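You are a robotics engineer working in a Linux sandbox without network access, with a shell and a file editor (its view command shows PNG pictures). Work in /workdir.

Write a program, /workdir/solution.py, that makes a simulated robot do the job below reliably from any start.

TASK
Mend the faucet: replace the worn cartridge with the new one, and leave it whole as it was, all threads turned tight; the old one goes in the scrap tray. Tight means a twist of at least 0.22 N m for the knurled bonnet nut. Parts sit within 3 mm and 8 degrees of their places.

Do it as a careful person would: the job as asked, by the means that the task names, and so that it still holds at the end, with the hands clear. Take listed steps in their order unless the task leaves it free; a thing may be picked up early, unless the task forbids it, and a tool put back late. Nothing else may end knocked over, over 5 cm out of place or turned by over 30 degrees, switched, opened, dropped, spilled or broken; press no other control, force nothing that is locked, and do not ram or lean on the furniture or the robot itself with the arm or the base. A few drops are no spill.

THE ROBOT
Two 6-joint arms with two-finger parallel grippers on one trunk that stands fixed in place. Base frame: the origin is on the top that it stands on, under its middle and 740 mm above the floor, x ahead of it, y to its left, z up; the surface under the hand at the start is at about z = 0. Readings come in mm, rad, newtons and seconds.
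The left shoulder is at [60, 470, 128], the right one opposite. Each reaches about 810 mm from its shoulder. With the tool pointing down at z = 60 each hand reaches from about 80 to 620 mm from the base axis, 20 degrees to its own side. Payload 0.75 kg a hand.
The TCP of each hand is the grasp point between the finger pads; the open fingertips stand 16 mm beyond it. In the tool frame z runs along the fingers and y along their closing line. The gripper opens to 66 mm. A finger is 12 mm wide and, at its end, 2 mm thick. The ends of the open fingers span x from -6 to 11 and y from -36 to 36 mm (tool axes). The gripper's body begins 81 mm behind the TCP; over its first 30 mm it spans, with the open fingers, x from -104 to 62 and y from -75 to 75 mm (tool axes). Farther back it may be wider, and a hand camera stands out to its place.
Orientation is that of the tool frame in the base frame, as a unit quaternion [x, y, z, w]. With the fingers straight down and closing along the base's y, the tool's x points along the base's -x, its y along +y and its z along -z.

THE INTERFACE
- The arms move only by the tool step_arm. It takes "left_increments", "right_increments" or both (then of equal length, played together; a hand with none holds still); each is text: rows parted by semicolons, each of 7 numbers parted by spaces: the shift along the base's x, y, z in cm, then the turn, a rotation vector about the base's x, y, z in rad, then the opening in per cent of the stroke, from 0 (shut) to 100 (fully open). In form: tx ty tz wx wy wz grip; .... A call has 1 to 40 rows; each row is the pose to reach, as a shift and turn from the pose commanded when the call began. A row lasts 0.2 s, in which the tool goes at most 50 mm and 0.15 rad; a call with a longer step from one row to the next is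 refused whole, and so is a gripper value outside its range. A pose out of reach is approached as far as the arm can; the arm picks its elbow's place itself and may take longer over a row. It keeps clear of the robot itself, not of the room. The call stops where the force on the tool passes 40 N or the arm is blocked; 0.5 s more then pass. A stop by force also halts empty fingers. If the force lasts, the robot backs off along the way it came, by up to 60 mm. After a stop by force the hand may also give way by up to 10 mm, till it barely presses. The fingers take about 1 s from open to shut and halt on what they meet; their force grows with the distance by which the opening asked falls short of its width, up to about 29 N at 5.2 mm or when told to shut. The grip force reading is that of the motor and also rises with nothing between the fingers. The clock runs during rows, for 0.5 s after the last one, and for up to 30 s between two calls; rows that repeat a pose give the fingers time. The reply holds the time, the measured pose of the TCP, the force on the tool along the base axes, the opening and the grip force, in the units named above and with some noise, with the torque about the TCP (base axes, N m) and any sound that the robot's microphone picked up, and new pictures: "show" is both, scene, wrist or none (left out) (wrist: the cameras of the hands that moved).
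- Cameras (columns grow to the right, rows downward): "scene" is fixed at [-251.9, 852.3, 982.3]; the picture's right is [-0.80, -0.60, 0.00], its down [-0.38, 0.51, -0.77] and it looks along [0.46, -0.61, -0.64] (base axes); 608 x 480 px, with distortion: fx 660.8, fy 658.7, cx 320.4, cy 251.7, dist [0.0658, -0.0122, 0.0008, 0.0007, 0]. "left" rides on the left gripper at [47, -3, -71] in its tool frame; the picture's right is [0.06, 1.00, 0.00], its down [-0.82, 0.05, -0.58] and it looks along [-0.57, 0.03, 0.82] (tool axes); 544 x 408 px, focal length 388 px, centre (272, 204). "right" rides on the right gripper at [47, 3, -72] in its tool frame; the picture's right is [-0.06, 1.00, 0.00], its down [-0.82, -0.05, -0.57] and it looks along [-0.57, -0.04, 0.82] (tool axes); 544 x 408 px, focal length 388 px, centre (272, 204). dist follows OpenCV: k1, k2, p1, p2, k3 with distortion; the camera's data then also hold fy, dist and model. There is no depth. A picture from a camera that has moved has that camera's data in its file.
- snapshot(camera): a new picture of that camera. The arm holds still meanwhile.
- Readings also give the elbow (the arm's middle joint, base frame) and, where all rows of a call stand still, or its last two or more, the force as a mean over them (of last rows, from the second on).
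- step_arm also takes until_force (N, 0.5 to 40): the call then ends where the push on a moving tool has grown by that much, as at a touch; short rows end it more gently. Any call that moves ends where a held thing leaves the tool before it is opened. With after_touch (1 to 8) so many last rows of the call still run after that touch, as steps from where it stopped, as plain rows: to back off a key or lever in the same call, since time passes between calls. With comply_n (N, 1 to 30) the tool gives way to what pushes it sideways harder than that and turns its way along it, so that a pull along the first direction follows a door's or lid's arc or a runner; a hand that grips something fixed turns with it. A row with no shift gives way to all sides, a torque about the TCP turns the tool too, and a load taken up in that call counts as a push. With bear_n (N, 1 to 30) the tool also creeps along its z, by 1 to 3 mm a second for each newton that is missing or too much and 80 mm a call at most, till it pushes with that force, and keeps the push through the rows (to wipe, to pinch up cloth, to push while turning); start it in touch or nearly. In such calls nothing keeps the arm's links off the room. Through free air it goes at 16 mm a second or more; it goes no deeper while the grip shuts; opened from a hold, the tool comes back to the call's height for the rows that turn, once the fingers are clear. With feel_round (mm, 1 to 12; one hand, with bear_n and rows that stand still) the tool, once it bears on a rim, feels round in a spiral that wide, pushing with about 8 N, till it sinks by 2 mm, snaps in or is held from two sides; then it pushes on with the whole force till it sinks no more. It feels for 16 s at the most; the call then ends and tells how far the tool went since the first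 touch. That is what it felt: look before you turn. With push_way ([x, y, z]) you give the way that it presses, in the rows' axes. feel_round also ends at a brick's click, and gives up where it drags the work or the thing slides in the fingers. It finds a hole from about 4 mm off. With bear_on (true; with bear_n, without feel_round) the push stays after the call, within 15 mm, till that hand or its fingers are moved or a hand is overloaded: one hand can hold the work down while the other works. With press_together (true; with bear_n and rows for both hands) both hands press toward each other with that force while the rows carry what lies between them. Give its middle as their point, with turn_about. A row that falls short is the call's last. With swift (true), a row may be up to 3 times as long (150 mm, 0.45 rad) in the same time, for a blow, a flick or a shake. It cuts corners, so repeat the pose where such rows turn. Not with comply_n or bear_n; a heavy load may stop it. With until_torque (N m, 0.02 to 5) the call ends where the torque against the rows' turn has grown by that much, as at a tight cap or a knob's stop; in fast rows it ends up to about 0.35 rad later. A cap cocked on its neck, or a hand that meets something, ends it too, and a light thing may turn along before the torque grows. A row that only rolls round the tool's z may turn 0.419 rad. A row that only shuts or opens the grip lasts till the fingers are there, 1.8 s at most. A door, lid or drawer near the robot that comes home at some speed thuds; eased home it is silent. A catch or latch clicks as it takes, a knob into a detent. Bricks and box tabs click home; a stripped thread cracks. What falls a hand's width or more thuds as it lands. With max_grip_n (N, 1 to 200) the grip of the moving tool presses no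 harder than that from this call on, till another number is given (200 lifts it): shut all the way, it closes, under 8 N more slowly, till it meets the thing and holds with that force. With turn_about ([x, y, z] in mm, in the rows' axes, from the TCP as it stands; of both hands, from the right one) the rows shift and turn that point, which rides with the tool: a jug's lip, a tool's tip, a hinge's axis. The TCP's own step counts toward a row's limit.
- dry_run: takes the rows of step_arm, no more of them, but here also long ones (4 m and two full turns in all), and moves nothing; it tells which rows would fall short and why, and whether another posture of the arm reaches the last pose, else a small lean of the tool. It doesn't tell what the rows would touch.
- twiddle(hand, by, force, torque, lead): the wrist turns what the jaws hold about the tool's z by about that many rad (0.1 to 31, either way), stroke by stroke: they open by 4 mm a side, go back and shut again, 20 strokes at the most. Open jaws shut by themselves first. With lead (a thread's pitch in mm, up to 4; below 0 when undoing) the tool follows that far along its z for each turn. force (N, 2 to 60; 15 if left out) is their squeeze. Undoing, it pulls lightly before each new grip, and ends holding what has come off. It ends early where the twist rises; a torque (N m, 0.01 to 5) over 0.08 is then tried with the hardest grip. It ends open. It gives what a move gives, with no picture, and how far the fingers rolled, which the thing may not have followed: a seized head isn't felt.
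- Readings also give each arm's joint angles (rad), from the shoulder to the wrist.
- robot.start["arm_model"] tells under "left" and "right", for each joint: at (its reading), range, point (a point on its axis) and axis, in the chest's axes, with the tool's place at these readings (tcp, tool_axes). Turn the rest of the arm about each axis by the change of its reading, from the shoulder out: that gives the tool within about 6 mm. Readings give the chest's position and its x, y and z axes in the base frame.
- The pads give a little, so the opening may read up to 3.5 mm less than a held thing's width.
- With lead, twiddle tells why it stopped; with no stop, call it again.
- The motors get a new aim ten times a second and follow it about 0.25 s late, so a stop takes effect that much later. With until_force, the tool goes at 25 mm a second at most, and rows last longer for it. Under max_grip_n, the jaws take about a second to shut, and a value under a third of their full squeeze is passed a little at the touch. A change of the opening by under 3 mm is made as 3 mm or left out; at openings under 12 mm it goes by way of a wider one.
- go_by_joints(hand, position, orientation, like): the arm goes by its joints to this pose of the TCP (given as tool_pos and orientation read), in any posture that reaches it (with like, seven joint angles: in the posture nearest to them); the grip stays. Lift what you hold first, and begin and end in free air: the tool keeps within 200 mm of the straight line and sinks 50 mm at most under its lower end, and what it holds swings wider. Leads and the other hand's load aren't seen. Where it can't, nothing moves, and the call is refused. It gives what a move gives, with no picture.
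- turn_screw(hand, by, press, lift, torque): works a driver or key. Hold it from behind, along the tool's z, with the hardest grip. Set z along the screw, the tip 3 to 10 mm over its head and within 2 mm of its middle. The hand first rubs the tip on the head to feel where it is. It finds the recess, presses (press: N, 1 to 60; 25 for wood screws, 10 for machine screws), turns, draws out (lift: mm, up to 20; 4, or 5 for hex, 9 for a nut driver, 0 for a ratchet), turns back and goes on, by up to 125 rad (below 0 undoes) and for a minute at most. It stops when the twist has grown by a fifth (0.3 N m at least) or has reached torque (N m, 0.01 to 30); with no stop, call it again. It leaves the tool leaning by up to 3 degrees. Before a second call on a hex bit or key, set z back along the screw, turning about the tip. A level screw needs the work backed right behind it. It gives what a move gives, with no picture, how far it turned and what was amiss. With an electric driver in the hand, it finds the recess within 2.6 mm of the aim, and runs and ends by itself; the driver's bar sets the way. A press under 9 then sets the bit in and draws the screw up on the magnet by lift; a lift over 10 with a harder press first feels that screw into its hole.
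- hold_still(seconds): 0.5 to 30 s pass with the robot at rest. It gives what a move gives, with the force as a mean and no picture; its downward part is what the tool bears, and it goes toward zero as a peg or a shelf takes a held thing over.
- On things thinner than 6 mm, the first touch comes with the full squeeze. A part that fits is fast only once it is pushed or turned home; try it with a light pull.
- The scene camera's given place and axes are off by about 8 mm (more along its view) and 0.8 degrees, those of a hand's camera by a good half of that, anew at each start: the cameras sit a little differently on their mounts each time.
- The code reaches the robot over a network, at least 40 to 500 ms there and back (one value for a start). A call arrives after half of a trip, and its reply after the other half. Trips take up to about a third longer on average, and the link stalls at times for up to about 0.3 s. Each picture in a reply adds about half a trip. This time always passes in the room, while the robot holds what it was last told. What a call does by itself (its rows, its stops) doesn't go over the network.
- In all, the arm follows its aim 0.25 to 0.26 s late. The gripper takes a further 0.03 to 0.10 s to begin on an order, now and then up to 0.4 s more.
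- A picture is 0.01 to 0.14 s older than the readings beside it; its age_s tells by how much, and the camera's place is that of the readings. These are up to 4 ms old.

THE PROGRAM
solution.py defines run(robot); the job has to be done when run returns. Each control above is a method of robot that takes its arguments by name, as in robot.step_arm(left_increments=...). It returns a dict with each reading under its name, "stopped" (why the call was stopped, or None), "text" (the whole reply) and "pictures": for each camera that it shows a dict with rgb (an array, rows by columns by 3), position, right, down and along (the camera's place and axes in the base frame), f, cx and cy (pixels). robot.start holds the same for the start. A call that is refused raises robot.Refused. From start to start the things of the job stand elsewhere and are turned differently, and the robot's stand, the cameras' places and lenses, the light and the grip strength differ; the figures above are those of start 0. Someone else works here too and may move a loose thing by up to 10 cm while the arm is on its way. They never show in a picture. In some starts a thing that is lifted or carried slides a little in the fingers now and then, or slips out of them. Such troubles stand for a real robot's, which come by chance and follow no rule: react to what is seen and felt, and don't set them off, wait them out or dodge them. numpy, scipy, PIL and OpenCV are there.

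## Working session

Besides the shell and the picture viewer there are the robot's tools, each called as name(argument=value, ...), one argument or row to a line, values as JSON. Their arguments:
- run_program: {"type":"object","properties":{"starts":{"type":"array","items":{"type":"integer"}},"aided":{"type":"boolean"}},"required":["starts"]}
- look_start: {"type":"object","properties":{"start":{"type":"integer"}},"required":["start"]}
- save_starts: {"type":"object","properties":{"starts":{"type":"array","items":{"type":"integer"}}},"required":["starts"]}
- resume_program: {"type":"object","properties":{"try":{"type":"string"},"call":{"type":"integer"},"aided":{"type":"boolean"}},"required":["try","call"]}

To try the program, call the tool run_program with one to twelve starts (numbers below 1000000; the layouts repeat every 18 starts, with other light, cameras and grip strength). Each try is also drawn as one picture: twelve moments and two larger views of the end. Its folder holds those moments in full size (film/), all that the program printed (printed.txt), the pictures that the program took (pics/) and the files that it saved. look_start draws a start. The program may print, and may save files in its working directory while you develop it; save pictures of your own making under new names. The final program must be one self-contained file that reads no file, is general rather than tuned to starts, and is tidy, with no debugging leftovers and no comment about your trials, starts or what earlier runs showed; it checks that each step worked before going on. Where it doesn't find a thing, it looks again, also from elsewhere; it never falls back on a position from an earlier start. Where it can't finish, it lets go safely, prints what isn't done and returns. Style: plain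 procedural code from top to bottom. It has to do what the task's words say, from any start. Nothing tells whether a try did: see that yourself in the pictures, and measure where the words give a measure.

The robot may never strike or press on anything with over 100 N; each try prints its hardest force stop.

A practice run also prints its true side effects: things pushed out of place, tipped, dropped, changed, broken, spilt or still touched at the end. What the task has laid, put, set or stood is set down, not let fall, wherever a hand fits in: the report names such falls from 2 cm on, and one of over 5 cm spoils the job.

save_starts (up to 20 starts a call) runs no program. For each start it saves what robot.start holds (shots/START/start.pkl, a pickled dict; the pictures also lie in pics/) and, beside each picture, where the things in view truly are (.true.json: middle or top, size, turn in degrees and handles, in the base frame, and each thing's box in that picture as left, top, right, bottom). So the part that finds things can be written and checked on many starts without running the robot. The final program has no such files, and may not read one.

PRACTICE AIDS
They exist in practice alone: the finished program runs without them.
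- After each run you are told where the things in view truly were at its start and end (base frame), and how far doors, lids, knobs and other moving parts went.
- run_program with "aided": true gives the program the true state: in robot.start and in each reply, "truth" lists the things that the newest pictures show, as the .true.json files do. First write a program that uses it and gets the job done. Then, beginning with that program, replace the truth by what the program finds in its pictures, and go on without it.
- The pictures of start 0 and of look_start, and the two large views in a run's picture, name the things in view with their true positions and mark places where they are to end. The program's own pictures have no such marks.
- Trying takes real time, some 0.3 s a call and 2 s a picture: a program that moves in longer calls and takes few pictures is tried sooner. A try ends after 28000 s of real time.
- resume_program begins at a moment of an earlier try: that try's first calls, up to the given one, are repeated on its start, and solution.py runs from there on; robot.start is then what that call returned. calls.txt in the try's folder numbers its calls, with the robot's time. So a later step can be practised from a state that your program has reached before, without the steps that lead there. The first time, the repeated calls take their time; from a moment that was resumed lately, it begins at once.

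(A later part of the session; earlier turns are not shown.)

```bash
cd /workdir && cat src/fa_recover.py src/g_job.py
```

```text
# ---------------------------------------------------------------- picking up a part that has fallen

FINGER = np.array([(x, y, z) for z, back, front, thick in ((16, -3.5, 8, 2), (7, -5, 9.5, 7), (-3, -7, 11, 13),
                                                           (-15, -8.5, 12, 19), (-30, -11, 14, 26))
                   for x in (back, 2, front) for y in (0, thick)])


def hand_cover(tool, opening):
    """Points on the fingers and balls (middle and radius) over the rest of a hand."""
    points = np.vstack([(FINGER + (0, opening / 2, 0)) * (1, side, 1) for side in (1, -1)])
    balls = hand_balls(tool, opening)
    return np.vstack([np.c_[carry(tool, points), np.zeros(len(points))], balls[balls[:, 3] > 20]])


def scene_gap(hand, part, balls):
    """The least gap between these balls and the bench, the faucet, the pole and the other parts."""
    faucet, points = state[hand]["faucet"], balls[:, :3]
    local = carry(inverse(faucet), points)
    posts = [(faucet[:2, 3], 24, max(part["seat"] - 5, 107)), (faucet[:2, 3], 19, COLLAR_TOP),
             (faucet[:2, 3], 10, 151 * (state["stage"] is not EMPTY)), ((0, 0), POLE, 999), ((0, 0), 60, 60)]
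    posts += [(point, 26, each["height"] + 4) for each in PARTS if each is not part and each["name"] in state["places"]
              for point in footprint(each, state["places"][each["name"]])]
    gaps = [points[:, 2], box_gap(local, (*SLAB.min(0), 0), (*SLAB.max(0), SLAB_TOP)),
            box_gap(local, (-17, -118, 0), (17, 0, 97))]
    gaps += [np.maximum(np.linalg.norm(points[:, :2] - middle, axis=1) - radius, points[:, 2] - top)
             for middle, radius, top in posts]
    return (np.min(gaps, axis=0) - balls[:, 3]).min()


def over_clutter(hand, balls):
    """Whether the hand's body comes low over anything but bare wood."""
    points, room = state[hand]["bench"]
    low = balls[(balls[:, 3] > 0) & (balls[:, 2] - balls[:, 3] < 36) & (np.arange(len(balls)) >= len(balls) - 6)]
    return any(room[np.abs(points - ball[:2]).sum(1).argmin()] < 0.6 * ball[3] for ball in low)


def grip_lines(part):
    """Lines along which the fingers can shut on a part: middle, direction and the part's width there."""
    (radius, _), (_, top) = PROFILES[part["name"]][1:3]
    rings = [(height, 2 * radius) for height in np.linspace(3, min(top - 3, 22), 4)]
    if part in (WORN, NEW):
        rings.append((46, 23))
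    lines = [((0, 0, height), (np.cos(angle), np.sin(angle), 0), width)
             for height, width in rings for angle in np.arange(12) * np.pi / 12]
    if part is LEVER:
        lines += [((0, 0, 13), (0, 0, 1), 26), ((0, -40, 21.6), (0, 0, 1), 8.5), ((0, -40, 21), (1, 0, 0), 20)]
    return lines


def grips(part):
    """Ways to hold a part: the tool's pose in the part's frame, and the part's width."""
    for middle, way, width in grip_lines(part):
        third = np.array([1.0, 0, 0]) if way[2] else np.array([0, 0, -1.0])
        line = pose(middle)
        line[:3, :3] = np.column_stack([np.cross(way, third), way, third])
        for flip, angle in product((0, 180), range(0, 360, 5)):
            yield line @ pose(turn=(0, angle, 0)) @ pose(turn=(0, 0, flip)) @ pose((-PAD_MIDDLE, 0, -8)), width


def opening_for(width):
    return min(width + 24, FULL_OPENING)


def landings(part, tool, width):
    """How a part that is held so can be put on a level top: how far from upright (as a cost), and its pose.
    A part that is let go while it leans a little falls upright."""
    back = -tool[:3, 2]
    side = (np.sign(back[0] + 1e-6), 0, 0) if part is LEVER else unit(back * (1, 1, 0) + 1e-6)
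    leans = (0, 5, 10) if part["height"] > 40 else (0, 8, 16, 24)
    found = []
    for cost, up, leans in ((0, (0, 0, 1), leans), (100, side, [0]), (200, (0, 0, -1), [0])):
        for lean in leans:
            leant = carry(pose(turn=lean * unit(np.cross(up, back))), up)
            turn = pose(turn=np.degrees(np.arccos(np.clip(leant[2], -1, 1))) * unit(np.cross(leant, (1e-6, 0, 1))))
            place = raised(turn, -lowest(part, turn))
            balls = hand_cover(place @ tool, opening_for(width))
            if (balls[:, 2] - balls[:, 3] - np.where(balls[:, 3] > 0, 4, 0)).min() > 0 and slant(place @ tool) < 60:
                found.append((cost + lean / 2 + slant(place @ tool) / 4, place))
                break
    return found


def plan_grip(hand, part, place):
    """The best way to take a part that lies at place: the tool's pose in its frame and its width, or None."""
    choices, place = [], raised(place, max(-lowest(part, place), 0))
    for tool, width in grips(part):
        goal = place @ tool
        if goal[2, 2] > -0.5 or abs(goal[2, 1]) > 0.55 or stretch(hand, goal @ pose((0, 0, -50))) > REACH:
            continue
        sweep = [(width + 8, 0)] + [(opening_for(width), back) for back in (0, 15, 30)]
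        covers = [hand_cover(tool @ pose((0, 0, -back)), opening) for opening, back in sweep]
        own = np.vstack(covers)
        balls = np.c_[carry(place, own[:, :3]), own[:, 3]]
        room = min(part_gap(part, own[own[:, 3] == 0, :3]).min(), scene_gap(hand, part, balls) + 1.5, 4)
        if room < 1.2 or over_clutter(hand, hand_cover(goal, width)):
            continue
        ahead = (balls[:, 0] + balls[:, 3] - 0.45 * balls[:, 2]).max() - max(place[0, 3] + 30, 385)
        cost = min(landings(part, tool, width) or [(300, None)], key=lambda landing: landing[0])[0]
        cost += slant(goal) / 4 + 25 * abs(goal[2, 1]) - 5 * room + 2 * max(ahead, 0)
        choices.append((-cost, tool, width))
    for _, tool, width in best_first(choices)[:900]:
        goal = place @ tool
        if route_leeway(hand, [raised(goal, max(TRAVEL_HEIGHT - goal[2, 3], 30)), goal @ pose((0, 0, -50)), goal]) > 0:
            return tool, width
    return None


def take_fallen(hand, part, place, tool, width):
    """Grip a part that lies at place with the tool at this pose in its frame, and lift it."""
    set_grip(hand, opening_for(width))
    hang_over(hand, place @ tool @ pose((0, 0, -45)), 0)
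    pivot = place @ pose(middle_of(part))
    found, agreeing = fit_part(look(hand), solid_shape(part), place, pivot, (3, 3, 3, 1, 1, 1), (16, 8, 4, 3))
    if agreeing < 0.4:
        raise Setback(f"the {part['name']} does not lie where it was seen")
    goal = pose(carry(found, middle_of(part)) - pivot[:3, 3]) @ place @ tool
    come_down(hand, goal, 1.0)
    set_grip(hand, 0)
    if abs(read(hand, "grip_width") - width + 1) > 4.5:
        raise Setback(f"the {hand} hand did not get hold of the {part['name']}")
    grip = pose((inverse(tool_now(hand)) @ goal)[:3, 3] * (1, 0, 1)) @ inverse(tool)
    state[hand].update(holding=part, shape=solid_shape(part), width=width, grip=grip, tilt=0, strain=np.zeros(6))
    take_away(hand)


def take_away(hand):
    """Lift the held part from wherever it rests."""
    ease(hand)
    if np.linalg.norm((held_pose(hand) - state[hand]["faucet"])[:2, 3]) < 45 and underside(hand) > 80:
        draw_out(hand)
    else:
        lift(hand, 30, pace=8)


def bench_spots(hand, part):
    """Points on the bench where a part can be turned over, the roomiest first."""
    points, room = bench_room(hand, part)
    handy = np.flatnonzero((handiness(hand, points) > 0) & (room > 40) & (points % 20 == 0).all(1))
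    return [(*points[index], 0) for index in handy[np.argsort(-room[handy])][:40]]


def slab_spots(hand):
    """Points on the slab, the nearest to the other hand first."""
    spots = carry(state[hand]["faucet"], [(x, y, SLAB_TOP) for x in (-62, 62) for y in (-70, -45, 20)])
    return sorted(spots, key=lambda spot: bearing(other(hand), spot)[1])


def plan_landing(hand, spots):
    """A pose for the held part at one of the spots, as near to upright as the hand can bring it and
    turned so that the hand can lean sideways to take it again."""
    part, tool, width = state[hand]["holding"], inverse(state[hand]["grip"]), state[hand]["width"]
    points, room = bench_room(hand, part)
    choices = []
    for (cost, rest), (rank, spot), yaw in product(landings(part, tool, width), enumerate(spots), range(0, 360, 20)):
        place = standing(*spot, yaw) @ pose(carry(rest, middle_of(part)) * (-1, -1, 0)) @ rest
        balls = hand_cover(place @ tool, FULL_OPENING)
        body = np.c_[carry(place, solid(part["name"])[0][::10, 0]), np.zeros(len(solid(part["name"])[0][::10]))]
        clear = scene_gap(hand, part, np.vstack([balls, body]) + (0, 0, 14, 0))
        if spot[2] == 0:
            ends = np.vstack([footprint(part, place), carry(place @ tool, [(0, -25, 0), (0, 25, 0)])[:, :2]])
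            clear = min([clear] + [room[np.abs(points - end).sum(1).argmin()] - 15 for end in ends])
        if clear < 10 or spot[2] == 0 and over_clutter(hand, balls):
            continue
        outward = standing(0, 0, 0, bearing(hand, spot)[0])[:3, 0]
        lean = place[:3, 0] * (part is LEVER) if cost > 200 else place[:3, 2] * (cost > 100)
        choices.append((-cost - rank / 3 - 30 * abs(lean @ outward) - 10 * abs((place @ tool)[:3, 2] @ outward), place))
    for _, place in best_first(choices):
        goal = place @ tool
        if route_leeway(hand, [raised(goal, TRAVEL_HEIGHT - goal[2, 3]), goal]) > 0.05:
            return place
    raise Trouble(f"there is no room to set the {part['name']} down")


def lay_down(hand, spots):
    part = state[hand]["holding"]
    check_grip(hand)
    place = plan_landing(hand, spots)
    set_down(hand, place)
    state["astray"][part["name"]] = carry(place, middle_of(part))


def stands_ready(hand, part, place):
    """Whether a part stands upright where the hand can take it in the usual way."""
    return (place[2, 2] > 0.98 and place[2, 3] < 12 and handiness(hand, place[None, :2, 3])[0] > -15
            and np.linalg.norm(taken(part) - place[:2, 3], axis=1).min() > 55)


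def recover(hand, part):
    """Find a part that has gone astray and stand it on the bench, by as many quarter turns as that takes.
    Where it lies out of reach, the other hand passes it over by way of the slab."""
    for _ in range(6):
        for each in (hand, other(hand)):
            park(other(each))
            bench_room(each, part)
            place = find_fallen(each, part)
            if place is None:
                continue
            state["places"][part["name"]] = standing(*place[:2, 3], max(place[2, 3], 0), heading(place))
            state["astray"][part["name"]] = carry(place, middle_of(part))
            if each == hand and stands_ready(hand, part, place):
                del state["astray"][part["name"]]
                return
            grip = plan_grip(each, part, place)
            if grip is not None:
                take_fallen(each, part, place, *grip)
                lay_down(each, bench_spots(each, part) if each == hand else slab_spots(each))
                break
        else:
            raise Trouble(f"the {part['name']} has fallen where no hand gets at it")
    raise Trouble(f"the {part['name']} cannot be stood upright")


# ---------------------------------------------------------------- the nut's thread

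STROKE = 290.0          # how far the wrist turns the nut with one grip
TIGHTENING = 0.38       # N m beyond what the wrist reads while the nut runs free


def nut_pose(hand):
    """Where the nut is on its thread."""
    return raised(state[hand]["faucet"], NUT["seat"] - THREAD_PITCH * np.clip(THREAD - state["undone"], 0, THREAD) / 360)


def turn_nut(hand, sense, **options):
    """One stroke on the nut, anticlockwise for sense 1."""
    place = nut_pose(hand)
    goal = within_reach(hand, grasp_pose(NUT, place, bearing(hand, place[:2, 3])[0] - sense * STROKE / 2, 0))
    if np.linalg.norm(gap_to(hand, goal)[0]) > 12:
        reach_round(hand, NUT, goal)
    else:
        roll(hand, -sense * STROKE / 2 - SIDE[hand] * np.degrees(read_joints(hand)[5]), pace=23)
        settle(hand, goal, 1.0)
    shut_on(hand, NUT)
    before = read_joints(hand)[5]
    roll(hand, sense * STROKE, sense * THREAD_PITCH * STROKE / 360, **options)
    state["undone"] += sense * abs(np.degrees(read_joints(hand)[5] - before))


def unscrew_nut(hand):
    """Undo the nut till it lifts off."""
    locate_faucet(hand, bearing(hand, state[hand]["faucet"][:2, 3])[0], 0)
    for _ in range(10):
        turn_nut(hand, 1)
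        if state["undone"] > THREAD + 40:
            note_grip(hand, NUT, standing(*tool_now(hand)[:2, 3], nut_pose(hand)[2, 3]), 0)
            if pull(hand, 13):
                return carry_clear(hand)
        open_hand(hand)
    raise Trouble("the bonnet nut does not come off")


def start_nut(hand):
    """Set the nut on its thread and give it a first turn under a light push; False if it stays high."""
    seat = put_on(hand, NUT)
    for turn in (0, -35, -35):
        if turn:
            move(hand, held_pose(hand) @ pose(turn=(0, 0, turn)) @ inverse(state[hand]["grip"]))
        feel_in(hand, standing(*seat[:3, 3], heading(held_pose(hand))), seat[2, 3] - 1.5, 9)
    height = underside(hand) - seat[2, 3]
    state["undone"] = THREAD - 70
    seated(hand, NUT)
    return height < 2.5


def twist(hand):
    return read(hand, "wrist_torque")[2]


def tighten_nut(hand):
    """Run the nut down till it bears, then turn it on by small steps; False if it does not get tight
    at the end of its thread."""
    running = []
    for _ in range(8):
        turn_nut(hand, -1, until_torque=0.15)
        if not state["reading"]["stopped"]:
            running.append(twist(hand))
        else:
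            free = np.clip(np.median(running or [0.15]), 0.05, 0.3)
            twists = []
            for _ in range(20):
                glide(hand, np.r_[0, 0, 0, 1.5 * read_tool(hand)[:3, 2]], rest=3)
                twists.append(twist(hand) - free)
                if len(twists) > 1 and min(twists[-2:]) > TIGHTENING:
                    break
            if max(np.minimum(twists[1:], twists[:-1])) > TIGHTENING - 0.1:
                roll(hand, 2)
                open_hand(hand)
                lift(hand, 40)
                return state["undone"] < 240
        open_hand(hand)
    lift(hand, 40)
    return False


# ---------------------------------------------------------------- the job

def prepare():
    """Find the faucet and calibrate both hands on it."""
    for hand in HANDS:
        park(hand)
    faucet = find_faucet()
    for hand in HANDS:
        state[hand]["faucet"] = calibrate(hand, faucet)
        park(hand)
    state["nearer"] = min(HANDS, key=lambda hand: bearing(hand, state[hand]["faucet"][:2, 3])[1])
    state[state["nearer"]]["bench"] = map_bench(state["nearer"])


def remove(hand, part):
    """Take a part in hand: off the faucet, or from where it has got to."""
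    if part["name"] in state["places"]:
        pick_up(hand, part, *approach(hand, part))
    elif part is NUT:
        unscrew_nut(hand)
    else:
        take_off(hand, part)


def put_aside(hand, part):
    if part["name"] not in state["places"]:
        remove(hand, part)
        set_down(hand, free_spot(hand, part))


def scrap(hand, part):
    middle = find_scrap_tray(hand)
    remove(hand, part)
    outward = bearing(hand, middle)[0] + heading(held_pose(hand)) - heading(tool_now(hand))
    places = [standing(*middle, TRAY_FLOOR, outward + swing) for swing in (0, 45, -45, 90, -90)]
    tools = [place @ inverse(state[hand]["grip"]) for place in places]
    rooms = [min(route_leeway(hand, [raised(tool, 150), tool]), 0.3) for tool in tools]
    set_down(hand, places[int(np.argmax(rooms))])
    if np.linalg.norm(find_scrap_tray(hand) - state["places"][part["name"]][:2, 3]) > 50:
        raise Setback(f"the {part['name']} is not in the scrap tray")


def fit_cartridge(hand, part):
    if state["stage"] is not EMPTY:
        return
    if part["name"] not in state["places"]:
        state["places"][part["name"]] = spot_new_cartridge(hand)
    seat = put_on(hand, part)
    feel_in(hand, seat, seat[2, 3] - 5, 30, guided=True)
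    check_grip(hand)
    if underside(hand) > seat[2, 3] + 2.5:
        feel_in(hand, seat, seat[2, 3] + 2, 28, [(0, 0, twist) for twist in (4, -4, 8, -8, 12, -12)])
        feel_in(hand, seat, seat[2, 3] - 5, 30, guided=True)
        check_grip(hand)
    if underside(hand) > seat[2, 3] + 2.5 or push_force(hand) < 15:
        raise Setback("the new cartridge does not go home")
    seated(hand, part)
    lift(hand, 45)


def screw_on(hand, part):
    if part["name"] in state["places"] and not start_nut(hand) or not tighten_nut(hand):
        state["undone"] = max(state["undone"], 0)
        put_aside(hand, part)
        raise Setback("the bonnet nut does not run down its thread")


def press_home(hand, part, seat):
    """Press a part that sits loose in its seat down with the fingertips, till it snaps."""
    yaw, tilt = approach(hand, part)
    top = pointing(carry(seat, (0, 0, part["height"])), yaw, tilt) @ pose((-PAD_MIDDLE, 0, -FINGERTIP))
    set_grip(hand, part["tips"])
    hang_over(hand, top, 15, (0, 0, FINGERTIP))
    come_down(hand, raised(top, 6), 1, (0, 0, FINGERTIP))
    state[hand]["strain"] = np.zeros(6)
    for _ in range(30):
        if state["snapped"] or np.linalg.norm(read(hand, "wrist_force")) > 35 or gap_to(hand, top)[0][2] > 8:
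            break
        creep(hand, -2.5)
    ease(hand)
    lift(hand, 40)
    set_grip(hand, FULL_OPENING)


def press_on(hand, part):
    put_aside(hand, part)
    seat = put_on(hand, part)
    feel_in(hand, seat, seat[2, 3] - 3, 22, guided=True)
    seated(hand, part)
    lift(hand, 45)
    if not state["snapped"]:
        press_home(hand, part, seat)
    if not state["snapped"]:
        raise Setback(f"the {part['name']} does not snap home")


def clear_hands():
    """After a setback, set down what a hand still holds and lift both clear."""
    for hand in HANDS:
        stand_back(hand)
    for hand in HANDS:
        part = state[hand]["holding"]
        if part is not None and part["name"] not in state["places"] and underside(hand) > part["seat"] + 6:
            note_off(hand)
        if part is not None and part["name"] in state["places"]:
            state["astray"][part["name"]] = held_pose(hand)[:3, 3]
            if not has_lost(hand):
                take_away(hand)
                lay_down(hand, bench_spots(hand, part))
        if not state[hand]["parked"]:
            if read(hand, "grip_width") > 4:
                open_hand(hand)
            state[hand]["holding"] = None
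            lift(hand, max(TRAVEL_HEIGHT + 10 - tool_now(hand)[2, 3], 0))
            open_hand(hand)


STEPS = [
    ("take off the lever", put_aside, None, LEVER),
    ("take off the dome cap", put_aside, None, CAP),
    ("unscrew the bonnet nut", put_aside, None, NUT),
    ("scrap the worn cartridge", scrap, "right", WORN),
    ("fit the new cartridge", fit_cartridge, "left", NEW),
    ("screw the bonnet nut tight", screw_on, None, NUT),
    ("press on the dome cap", press_on, None, CAP),
    ("press on the lever", press_on, None, LEVER),
]


def persist(hand, action, *arguments):
    """Do something, and after a setback put things right and do it afresh."""
    for attempt in range(9):
        try:
            if attempt:
                clear_hands()
            for part in PARTS:
                if part["name"] in state["astray"]:
                    recover(hand, part)
            return action(*arguments)
        except Setback as setback:
            print(f"Setback: {setback}.")
    raise Trouble("there were too many setbacks")


def do_step(action, hand, part):
    hand = hand or state["nearer"]
    persist(hand, park, other(hand))
    persist(hand, action, hand, part)


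def run(robot):
    set_up(robot)
    state.update(places={}, astray={}, scrap=[], stage=WHOLE, undone=0.0)
    remaining = list(STEPS)
    try:
        persist(None, prepare)
        while remaining:
            do_step(*remaining[0][1:])
            remaining.pop(0)
    except (Trouble, robot.Refused) as trouble:
        print(f"Stopped: {trouble}. Not done: " + ", ".join(words for words, *_ in remaining) + ".")
        with suppress(Trouble, robot.Refused):
            clear_hands()
    for hand in HANDS:
        with suppress(Trouble, robot.Refused):
            park(hand)
```

```bash
cd /workdir && cat dev/dbg.py dev/full.py dev/rec1.py dev/rec2.py dev/drop1.py dev/cases.py dev/sub.py; ls; ls tries 2>/dev/null | tail -30
```

```text
# ================= development only
import pickle, time, inspect, traceback
np.set_printoptions(precision=2, suppress=True, linewidth=170)
LOG = []
NCALL = [0]
LAST = ['']
VERBOSE = [False]
TRACE = open('trace.txt', 'a') if __name__ != '__main__' else None
def who(n=4):
    return '<'.join(f.function for f in inspect.stack(0)[2:12] if f.function not in ('wrapper', 'step', 'glide', '<module>', 'run_path', '_run_module_code', '_run_code'))[:n * 12]
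def fmt(T): return 'None' if T is None else f"{T[:3,3].round(1)} yaw {heading(T):.1f} lean {np.degrees(T[:2,2]).round(1)}"
def extra():
    known = ('clock', 'left_', 'right_', 'chest', 'left joints', 'right joints', 'pictures')
    return ' | '.join(l[:150] for l in state['reading']['text'].split('\n') if not l.startswith(known))
def line_of(hand, tag=''):
    T = tool_now(hand); r = state['reading']
    u = f" u={held_pose(hand)[:3,3].round(1)}" if state[hand]['holding'] else ''
    return f"{tag} {hand[0]} t={r['clock']} p={T[:3,3].round(1)} yaw={heading(T):.1f} z={np.degrees(T[:2,2]).round(1)}{u} F={r[hand+'_wrist_force']} T={r[hand+'_wrist_torque']} w={r[hand+'_grip_width']} {extra()}"
def say(hand, tag=''): out(line_of(hand, tag))
def out(text):
    TRACE.write('** ' + str(text) + '\n'); TRACE.flush()
_look = look
def look(hand):
    v = _look(hand)
    LOG.append(dict({k: x for k, x in v.items() if k != 'rgb'}, raw=state['reading']['pictures'][hand]['rgb'], who=who(6), errors=state[hand]['errors'].copy(), mount=state[hand]['mount'].copy(), truth=state['reading'].get('truth'), clock=state['reading']['clock'], call=NCALL[0], grip=state[hand].get('grip'), holding=(state[hand]['holding'] or {}).get('name')))
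    TRACE.write(f'   look {len(LOG) - 1} ' + truths('') + '\n')
    return v
_step = step
def step(hand, rows, **o):
    r = _step(hand, rows, **o); NCALL[0] += 1
    TRACE.write(line_of(hand, f'#{NCALL[0]} {who(2)}') + '\n'); TRACE.flush()
    if extra().strip(' |') and extra()[:50] != LAST[0]: out(f'      #{NCALL[0]} {who(3)} {extra()[:60]}..{extra()[-70:] if len(extra()) > 100 else extra()[60:]}')
    LAST[0] = extra()[:50]
    return r
def truths(*names):
    return '; '.join(f"{t['name']} {t['centre']} yaw {t['yaw']} tilt {t['tilt']} z {t['foot_top_z']}" for t in state['reading'].get('truth', []) if 'centre' in t and 'size' in t and any(n in t['name'] for n in names) and 'leaflet' not in t['name'] and 'white' not in t['name'])
def print(text):
    import builtins
    builtins.print(f'#{NCALL[0]}', text); out(text)
def show_truth(*names): out('    ' + truths(*names))
NAMED = {'lever': LEVER, 'dome cap': CAP, 'bonnet nut': NUT, 'worn cartridge': WORN, 'new cartridge': NEW, 'WHOLE': WHOLE, 'OPENED': OPENED, 'EMPTY': EMPTY}
def name_of(p): return next((k for k, v in NAMED.items() if v is p), None)
def snapshot_state():
    import copy
    st = {k: v for k, v in state.items() if k not in ('robot', 'reading', 'view')}
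    for h in HANDS: st[h] = dict(st[h], holding=name_of(st[h]['holding']), shape=None)
    st['stage'] = name_of(st.get('stage'))
    return copy.deepcopy(st)
MARKS = {}
def dump():
    pickle.dump(dict(log=[{k: x for k, x in v.items() if isinstance(k, str)} for v in LOG], state=snapshot_state(), marks=MARKS), open('log.pkl', 'wb'))
def restore(robot, run, call=None):
    d = pickle.load(open(f'/workdir/runs/{run}/log.pkl', 'rb'))
    old = d['state'] if call is None else d['marks'][call]
    state.clear(); state.update(old); state.update(robot=robot, reading=robot.start, snapped=False)
    state['stage'] = NAMED.get(state.get('stage')); state.setdefault('astray', {})
    for h in HANDS: state[h]['holding'] = NAMED.get(state[h].get('holding'))
    for h in HANDS:
        if state[h]['holding']: state[h]['shape'] = state[h]['holding']['shape']; state[h].setdefault('width', state[h]['holding']['width'])
    NCALL[0] = call or 0
def watch(name, describe):
    inner = globals()[name]
    def wrapper(*a, **k):
        n = NCALL[0]
        result = inner(*a, **k)
        text = describe(result, n, *a, **k)
        if text: out(f'  {name} #{NCALL[0]} {text}')
        return result
    globals()[name] = wrapper
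FORCES = []
watch('creep', lambda r, n, hand, *a: FORCES.append((NCALL[0], push_force(hand), np.linalg.norm(read(hand, 'wrist_force')[:2]))))
def span(n):
    f = np.array([x[1:] for x in FORCES if x[0] > n] or [(0, 0)])
    return f'{len(f)} steps Fz {f[:,0].min():.0f}..{f[:,0].max():.0f} side {f[:,1].max():.0f}'
watch('calibrate', lambda r, n, hand, f: f"{hand} {fmt(r)} d={bearing(hand, r[:2,3])[1]:.0f} {state[hand]['errors'].round(1)}")
watch('locate', lambda r, n, hand, part, guess, yaw, tilt=0: f"{name_of(part)} {fmt(r)[:-13]} moved {(r - guess)[:3,3].round(1)} tilt {tilt} looks {sum(v['call'] > n for v in LOG)}")
watch('check_grip', lambda r, n, hand: f"{r:.2f} {fmt(pose(turn=(0, 180 - state[hand]['tilt'], 0)) @ state[hand]['grip'])}")
watch('pull', lambda r, n, *a: f"{r} {span(n)}")
watch('hold_down', lambda r, n, hand: line_of(hand) + span(n))
watch('fit_upright', lambda r, n, v, part, guess, *a: f"{name_of(part)} {r[1]:.2f} moved {(carry(r[0], (0,0,.8*part['height'])) - carry(guess, (0,0,.8*part['height']))).round(1)}" if 'reach_round' in who(3) else '')
watch('feel_in', lambda r, n, hand, *a, **k: f"{r} {span(n)} u={held_pose(hand)[:3,3].round(1)}")
watch('set_down', lambda r, n, hand, place: f"{fmt(place)[:-13]} {span(n)}")
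watch('turn_nut', lambda r, n, hand, *a, **k: f"{state['undone']:.0f} T={twist(hand)} F={read(hand, 'wrist_force')}")
watch('find_scrap_tray', lambda r, n, hand: f"{r.round(0)} looks {sum(v['call'] > n for v in LOG)}")
def up_of(T): return f"up {np.degrees(np.arccos(np.clip(T[2,2],-1,1))):.0f}"
KEYS={'lever':'lever','dome cap':'dome','bonnet nut':'bonnet','worn cartridge':'worn','new cartridge':'new cart'}
watch('exact_place', lambda r, n, views, part, middle: f"{middle.round(0)} score {r[0]:.2f} " + ('' if r[1] is None else f"{carry(r[1], middle_of(part)).round(0)} {up_of(r[1])} low {lowest(part, r[1]):.0f} | ") + truths(KEYS[part['name']]))
watch('plan_grip', lambda r, n, hand, part, place: f"{hand} " + ('None' if r is None else f"at {carry(r[0],(2,0,8)).round(0)} w {r[1]:.0f} tilt {slant(place @ r[0]):.0f} yline {(place @ r[0])[2,1]:.2f} x {(place @ r[0])[2,0]:.2f}"))
watch('plan_landing', lambda r, n, hand, spots: f"{r[:3,3].round(0)} {up_of(r)} tilt {slant(r @ inverse(state[hand]['grip'])):.0f}")
watch('take_fallen', lambda r, n, hand, part, *a: line_of(hand))
_do_step = do_step
def do_step(action, hand, part):
    MARKS[NCALL[0]] = snapshot_state()
    out(f"== call {NCALL[0]} {action.__name__} {part['name']}")
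    try: return _do_step(action, hand, part)
    finally: dump()
_run = run
def run(robot):
    try:
        _run(robot)
        print(f"undone {state['undone']:.0f} snapped {state['snapped']}")
    finally: dump()
def go_on(robot, run, call, first):
    restore(robot, run, call)
    try:
        for _, *a in STEPS[first:]: do_step(*a)
        for hand in HANDS: park(hand)
    finally: dump()

exec(open('/workdir/dev/cases.py').read().split('def crop_at')[0])
def run(robot):
    for name,part,a,b,c in CASES:
        log=pickle.load(open(f'/workdir/runs/{name}/log.pkl','rb'))['log']; v=log[c-1]
        if abs(v['clock']-robot.start['clock'])<3 and np.linalg.norm(v['tool'][:3,3]-robot.start[v['hand']+'_tool_pos'])<5: break
    else: raise SystemExit('no case')
    restore(robot,name); NCALL[0]=v['call']; hand=v['hand']
    for h in HANDS:
        state[h].update(holding=None,opening=FULL_OPENING,parked=False); state[h].pop('retreat',None); state[h].pop('bench',None)
    state['stage']=EMPTY if part in (WORN,NEW) else OPENED; state['places']={}
    state['astray'][part['name']]=carry(state[hand]['faucet'],(0,0,160)) if part is not NEW else np.array(truth_in(log[b:c],part)['centre'])+(20.,10,30)
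    try: persist(hand, lambda: None); print('recovered '+fmt(state['places'][part['name']]))
    except Trouble as e: print(e)
    finally: dump()
def run(robot):
    name,part,hand,point,call='032_start12',LEVER,'left',(62,218,22),165
    restore(robot,name); NCALL[0]=call
    for h in HANDS:
        state[h].update(holding=None,opening=FULL_OPENING,parked=False); state[h].pop('retreat',None); state[h].pop('bench',None)
    state['stage']=EMPTY if part in (WORN,NEW) else OPENED; state['places']={}
    state['astray'][part['name']]=np.array(point,float)
    try: persist(hand, lambda: None); print('recovered '+fmt(state['places'][part['name']]))
    except Trouble as e: print(e)
    finally: dump()
KEYS={'lever':'lever','dome cap':'dome','bonnet nut':'bonnet','worn cartridge':'worn','new cartridge':'new cart'}
def truth_of(part):
    for v in LOG[::-1][:6]:
        for t in v['truth'] or []:
            if KEYS[part['name']] in t['name']: return t
def drop(hand, part, rng, aside=0, rise=(0,20)):
    a=rng.uniform(0,6.3)
    move(hand, within_reach(hand, pose((aside*np.cos(a), aside*np.sin(a), rng.uniform(*rise))) @ tool_now(hand)))
    u=held_pose(hand)
    state[hand]['holding']=None; state['places'].pop(part['name'],None)
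    set_grip(hand, part['width']+6); set_grip(hand, FULL_OPENING)
    lift(hand, max(TRAVEL_HEIGHT + 30 - tool_now(hand)[2,3], 0))
    n=len(LOG)
    for dx,dy in ((0,0),(-130,0),(0,140),(0,-140),(120,0)):
        try: survey(hand, u[0,3]+dx, u[1,3]+dy)
        except Setback as e: print(e)
    t=truth_of(part)
    if t is None: print(f"{part['name']} gone"); return None
    m=len(LOG)
    c=np.array(t['centre'],float)
    for swing,tilt,dist in ((0,-10,200),(70,0,180),(-70,0,180),(0,15,170)):
        try: look_at(hand, c, bearing(hand,c)[0]+swing, tilt, dist, 190 if np.linalg.norm((c-state[hand]['faucet'][:3,3])[:2])<160 else 120)
        except Setback as e: print(e)
    t=truth_of(part)
    rel=carry(inverse(state[hand]['faucet']),t['centre'])
    print(f"DROP {part['name']} from {u[2,3]:.0f} aside {aside} rel {rel.round(0)} tilt {t['tilt']} z {t['foot_top_z']} yaw {t['yaw']} looks {n} {m} {len(LOG)}")
    lift(hand, max(TRAVEL_HEIGHT - tool_now(hand)[2,3], 0))
    return np.linalg.norm(rel[:2])<(60 if part is LEVER else 15) and rel[2]>100
def run(robot):
    set_up(robot); state.update(places={}, scrap=[], stage=WHOLE, undone=0.0)
    rng=np.random.default_rng(int(abs(robot.start['left_tool_pos'][0])*10))
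    try:
        persist(prepare)
        for part in (LEVER, CAP, NUT, WORN):
            hand='right' if part is WORN else state['nearer']
            park(other(hand))
            for aside in (0, 22, 40):
                remove(hand, part)
                if not drop(hand, part, rng, aside): break
                state['stage']=WHOLE if part is LEVER else OPENED
        park('right'); hand='left'
        state['places'][NEW['name']]=spot_new_cartridge(hand)
        pick_up(hand, NEW, *approach(hand, NEW))
        drop(hand, NEW, rng, 0, (10,80))
    except Trouble as e: print(e)
    finally: dump()
CASES=[('032_start11',LEVER,21,26,30),('032_start12',LEVER,22,27,31),('032_start12',CAP,33,38,42),('032_start12',CAP,44,49,53),
('032_start13',LEVER,22,27,31),('032_start13',CAP,33,38,42),('032_start13',CAP,44,49,53),('032_start15',LEVER,22,27,31),('032_start15',CAP,33,38,42),('032_start15',CAP,44,49,53),
('032_start15',NUT,55,60,64),('032_start15',NUT,66,71,75),('032_start15',WORN,77,82,86),('032_start15',NEW,90,95,99),('032_start16',LEVER,22,27,31)]
KEYS={'lever':'lever','dome cap':'dome','bonnet nut':'bonnet','worn cartridge':'worn','new cartridge':'new cart'}
def truth_in(views,part):
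    for v in views[::-1]:
        for t in v['truth'] or []:
            if KEYS[part['name']] in t['name']: return t
def crop_at(v,part,place,s=1.5,half=75,reach=3):
    T=inverse(camera_of(v))@place
    c=project(v,T,(0,-25*(part is LEVER),part['height']/2)); c=np.clip(c,half,[544-half,408-half])
    return overlay(v,[(solid_shape(part),T)],s,reach=reach,crop=(c[0]-half,c[1]-half,c[0]+half,c[1]+half))
def sub(f,a,b):
    s=open(f).read(); assert s.count(a)==1,(f,a,s.count(a)); open(f,'w').write(s.replace(a,b))
def between(f,a,b,new):
    s=open(f).read(); i=s.index(a); j=s.index(b,i+1) if b else len(s); open(f,'w').write(s[:i]+new+s[j:])
A,B,C,D,E_,F,G=['/workdir/src/'+n for n in 'a_base.py b_vision.py c_parts.py d_calib.py e_find.py f_handle.py g_job.py'.split()]
DBG='/workdir/dev/dbg.py'
__pycache__
dev
mk.sh
pics
runs
shots
solution.py
src
src_old1
src_old2
src_old3
src_old4
start0
```

```bash
cd /workdir && ls runs | tail -40; cat dev/t49.py; cat dev/t46.py; cat dev/off.py; grep -h "slipped" runs/*/printed.txt | head -20; grep -l "slipped" runs/*/printed.txt
```

```text
008_start4
009_start4
010_start4
011_start4
012_start4
013_start4
014_start4
015_start4
016_start4
017_start4
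018_start4
019_start4
020_start4
021_start4
022_start4
023_start4
024_start4
025_start4
026_start0
026_start4
027_start4
028_start4
029_start1
029_start2
029_start3
030_start1
031_start10
031_start5
031_start6
031_start7
031_start8
031_start9
032_start11
032_start12
032_start13
032_start14
032_start15
032_start16
033_start12
034_start12
exec(open('/workdir/dev/off.py').read()); exec(open('/workdir/dev/t46.py').read().split('for k,')[0].split("res=pickle")[1].split('\n',1)[1])
log=load('034_start12'); state['stage']=OPENED; hand='left'; v=log[-1]
fake(hand,tool_of(v),v['joints']); state[hand]['holding']=LEVER
tool=inverse(state[hand]['grip']); print(fmt(tool), tool.round(2))
print([(c,desc(p@tool)) for c,p in landings(LEVER,tool,43)])
print(len(bench_spots(hand,LEVER)), bench_spots(hand,LEVER)[:5], pole_gap(hand,tool_now(hand)), read_joints(hand), leeway(hand,read_joints(hand)))
print(route_leeway(hand,[raised(tool_now(hand),100)]))
exec(open('/workdir/dev/off.py').read()); exec(open('/workdir/dev/cases.py').read())
import time
res=pickle.load(open('/workdir/dev/places.pkl','rb'))
def fake(hand,tool,joints):
    j,miss=solve_joints(hand,tool,joints); T=forward(hand,j)[0]
    full=np.zeros(7); full[state[hand]['moving']]=j
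    state['reading']={hand+'_joint angles':full,hand+'_tool_pos':T[:3,3],hand+'_orientation':Rotation.from_matrix(T[:3,:3]).as_quat()}
def desc(T): return f"tilt {slant(T):.0f} yline {np.degrees(np.arcsin(T[2,1])):.0f} {'cam-low' if T[2,0]<0 else 'motor-low'}"
for k,(run,part,a,b,c) in enumerate(CASES):
    if k%2!=int(sys.argv[1]): continue
    log=load(run); v=log[c-1]; hand=v['hand']; state['stage']=EMPTY if part in (WORN,NEW) else OPENED; state['places']={}
    if 'bench' not in state[hand]:
        p,r=state[other(hand)]['bench']; state[hand]['bench']=(p*(1,-1),r)
    place=res[k]; txt=''
    for it in range(4):
        fake(hand,raised(tool_of(v),30),v['joints']); t0=time.time()
        g=plan_grip(hand,part,place)
        if g is None: txt+=' NO GRIP'; break
        tool,width=g; t1=time.time()-t0
        txt+=f"\n{k}    at {carry(tool,(2,0,8)).round(0)} w {width:.0f} pick {desc(place@tool)}"
        goal=raised(place@tool,60); j=plan_line(hand,read_joints(hand),tool_now(hand),goal)[0][-1]; fake(hand,goal,j)
        state[hand].update(holding=part,grip=inverse(tool),width=width)
        try: land=plan_landing(hand,bench_spots(hand,part))
        except Trouble as e: txt+=str(e); break
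        up=np.degrees(np.arccos(land[2,2]))
        txt+=f" -> {land[:2,3].round()} up {up:.0f} {desc(land@tool)} {t1:.0f}s {time.time()-t0:.0f}s"
        if up<30: break
        place=land
    print(k,part['name'],f"up {np.degrees(np.arccos(res[k][2,2])):.0f} d={bearing(hand,res[k][:2,3])[1]:.0f}",txt,flush=True)
# offline access to the program's functions and logs
import glob, pickle, sys
exec(''.join(open(f).read() for f in sorted(glob.glob('/workdir/src/*.py'))))
np.set_printoptions(precision=2, suppress=True, linewidth=170)
def fmt(T): return f"{T[:3,3].round(1)} yaw {heading(T):.1f} lean {np.degrees(T[:2,2]).round(1)}"
def load(run):
    d=pickle.load(open(f'/workdir/runs/{run}/log.pkl','rb'))
    state.clear(); state.update(d['state'])
    for v in d['log']: v['rgb']=cv2.GaussianBlur(v['raw'].astype(np.float32),(0,0),0.8); v.pop('open',None)
    return d['log']
def overlay(view,items,s=1.0,reach=3,mask=False,gamma=0.8,crop=None):
    im=(255*(view['raw']/255.)**gamma).astype(np.uint8)
    if mask: im[open_area(view)==0]//=2
    im=cv2.resize(im,None,fx=s,fy=s,interpolation=cv2.INTER_CUBIC)
    def pt(p,col,r=1): 
        if np.abs(p).max()<5000: cv2.circle(im,tuple(int(x*16) for x in (p+.5)*s-.5),int(r*16),col,-1,cv2.LINE_AA,4)
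    for shape,T in items:
        o,d=shape(inverse(T)[:3,3])
        for p in project(view,T,o[:,:3]): pt(p,(255,0,255),0.8)
        for p,_,_ in d: pt(project(view,T,p),(255,255,0),1.5)
        if reach:
            m=measure(view,T,shape,reach)
            for p,e in zip(m[1],misfit(view,T,m)): pt(p,(0,255,0) if abs(e)<1.2 else (255,128,0),0.8)
    if crop: im=im[int(crop[1]*s):int(crop[3]*s),int(crop[0]*s):int(crop[2]*s)]
    return im
def tile(ims,cols,out='/workdir/pics/v.png',labels=None):
    ims=[np.ascontiguousarray(i[::-1,::-1]) for i in ims]
    h=max(i.shape[0] for i in ims);w=max(i.shape[1] for i in ims)
    M=np.zeros((h*((len(ims)+cols-1)//cols),w*cols,3),np.uint8)
    for k,i in enumerate(ims):
        if labels: cv2.putText(i,str(labels[k]),(4,14),cv2.FONT_HERSHEY_SIMPLEX,0.45,(255,255,0),1,cv2.LINE_AA)
        M[(k//cols)*h:(k//cols)*h+i.shape[0],(k%cols)*w:(k%cols)*w+i.shape[1]]=i
    cv2.imwrite(out,M[:,:,::-1])
def plot(panels,cols,w=300,h=240,out='/workdir/pics/v.png'):
    cols_=[(0,0,0),(220,0,0),(0,120,0),(0,0,220),(200,120,0),(150,0,150)]
    M=np.full((h*((len(panels)+cols-1)//cols),w*cols,3),255,np.uint8)
    for k,p in enumerate(panels):
        title,curves=p[0],[np.c_[np.arange(len(c)),c] if np.ndim(c)==1 else np.array(c) for c in p[1:]]
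        a=np.vstack(curves);lo,hi=a.min(0),a.max(0)+1e-9
        o=np.array([(k%cols)*w,(k//cols)*h])
        f=lambda c:(o+[8,h-10]+(c-lo)/(hi-lo)*[w-16,-(h-34)]).astype(np.int32)
        if lo[1]<0<hi[1]: cv2.polylines(M,[f(np.array([[lo[0],0],[hi[0],0]]))],False,(190,190,190))
        for c,col in zip(curves,cols_):
            cv2.polylines(M,[f(c)],False,col,1,cv2.LINE_AA)
            for q in f(c): cv2.circle(M,tuple(int(x) for x in q),2,col,-1)
        cv2.putText(M,f'{title} y {lo[1]:.2f}..{hi[1]:.2f} x {lo[0]:.0f}..{hi[0]:.0f}',tuple(int(x) for x in o+[4,14]),cv2.FONT_HERSHEY_SIMPLEX,0.4,(0,0,0),1,cv2.LINE_AA)
        cv2.rectangle(M,tuple(int(x) for x in o),tuple(int(x) for x in o+[w,h]),(120,120,120))
    cv2.imwrite(out,M[:,:,::-1])
Setback: the bonnet nut slipped out of the left hand.
Setback: the lever slipped out of the right hand.
#167 Setback: the bonnet nut slipped out of the right hand.
#71 Setback: the lever slipped out of the left hand.
runs/029_start1/printed.txt
runs/029_start2/printed.txt
runs/031_start7/printed.txt
runs/031_start9/printed.txt
```

```bash
cd /workdir && for r in 031_start7 031_start9; do echo == $r; ls runs/$r; cat runs/$r/printed.txt | cut -c1-250; grep '^\*\*' runs/$r/trace.txt | tail -14 | cut -c1-260; done
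```

```text
== 031_start7
calls.txt
film
film.png
log.pkl
pics
printed.txt
solution.py
trace.txt
#167 Setback: the bonnet nut slipped out of the right hand.
#171 Stopped: it fell near the faucet. Not done: unscrew the bonnet nut, scrap the worn cartridge, fit the new cartridge, screw the bonnet nut tight, press on the dome cap, press on the lever.
#175 undone 1153 snapped False
**   check_grip #118 0.81 [ -1.1  -0.  -17.6] yaw 179.8 lean [-1. -0.]
**   set_down #126 [ 160. -175.    0.] yaw -109.0 l 3 steps Fz 2..9 side 3
** == call 126 put_aside bonnet nut
**   locate #130 OPENED [323.6 -68.    1.1] yaw -123.9 l moved [-0.1 -0.6  0.4] tilt 0 looks 1
**   fit_upright #135 OPENED 0.79 moved [-0.4 -1.4 -1.6]
**   turn_nut #143 288 T=-0.17 F=[0.3 2.  4.9]
**   turn_nut #149 576 T=-0.11 F=[ 4.4  7.5 -0.6]
**   turn_nut #155 864 T=-0.1 F=[4.2 8.  0.7]
**   turn_nut #161 1153 T=-0.09 F=[3.8 6.1 1.7]
**   pull #166 True 5 steps Fz -6..-2 side 5
**       #167 move<lift<carry_clear<unscrew_nut<re stopped in row 5 (right hand): the held thing left the tool; the commanded pose is now the
** Setback: the bonnet nut slipped out of the right hand.
** Stopped: it fell near the faucet. Not done: unscrew the bonnet nut, scrap the worn cartridge, fit the new cartridge, screw the bonnet nut tight, press on the dome cap, press on the lever.
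** undone 1153 snapped False
== 031_start9
calls.txt
film
film.png
log.pkl
pics
printed.txt
solution.py
trace.txt
#71 Setback: the lever slipped out of the left hand.
#75 Stopped: it fell near the faucet. Not done: take off the lever, take off the dome cap, unscrew the bonnet nut, scrap the worn cartridge, fit the new cartridge, screw the bonnet nut tight, press on the dome cap, press on the lever.
#78 undone 0 snapped False
**   calibrate #21 left [290.2  80.6   0. ] yaw -69.4 lean [0. 0.] d=452 [ 0.   0.5 -0.1 -4.  -1.8  3.6 -0.1  1.6 -1.2  2.2  2.8  0.5 -0.3  0.2]
**   calibrate #38 right [269.8  76.1   0. ] yaw -70.3 lean [0. 0.] d=585 [ 0.   0.9 -0.7  0.8  1.6 -0.7  0.2  5.   3.   5.4 -3.8  0.1  0.7  0.2]
** == call 45 put_aside lever
**   locate #48 WHOLE [290.2  81.    0.5] yaw -68.6 moved [-0.   0.4  0.5] tilt 0 looks 1
**   fit_upright #55 WHOLE 0.85 moved [ 0.1 -0.4  0.4]
**       #65 creep<pull<draw_out<take_off<remove< heard: pop
**   pull #69 True 7 steps Fz -10..-3 side 6
**       #71 move<travel<set_down<put_aside<persi stopped in row 2 (left hand): the held thing left the tool; the commanded pose is now the 
** Setback: the lever slipped out of the left hand.
** Stopped: it fell near the faucet. Not done: take off the lever, take off the dome cap, unscrew the bonnet nut, scrap the worn cartridge, fit the new cartridge, screw the bonnet nut tight, press on the dome cap, press on the lever.
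** undone 0 snapped False
```

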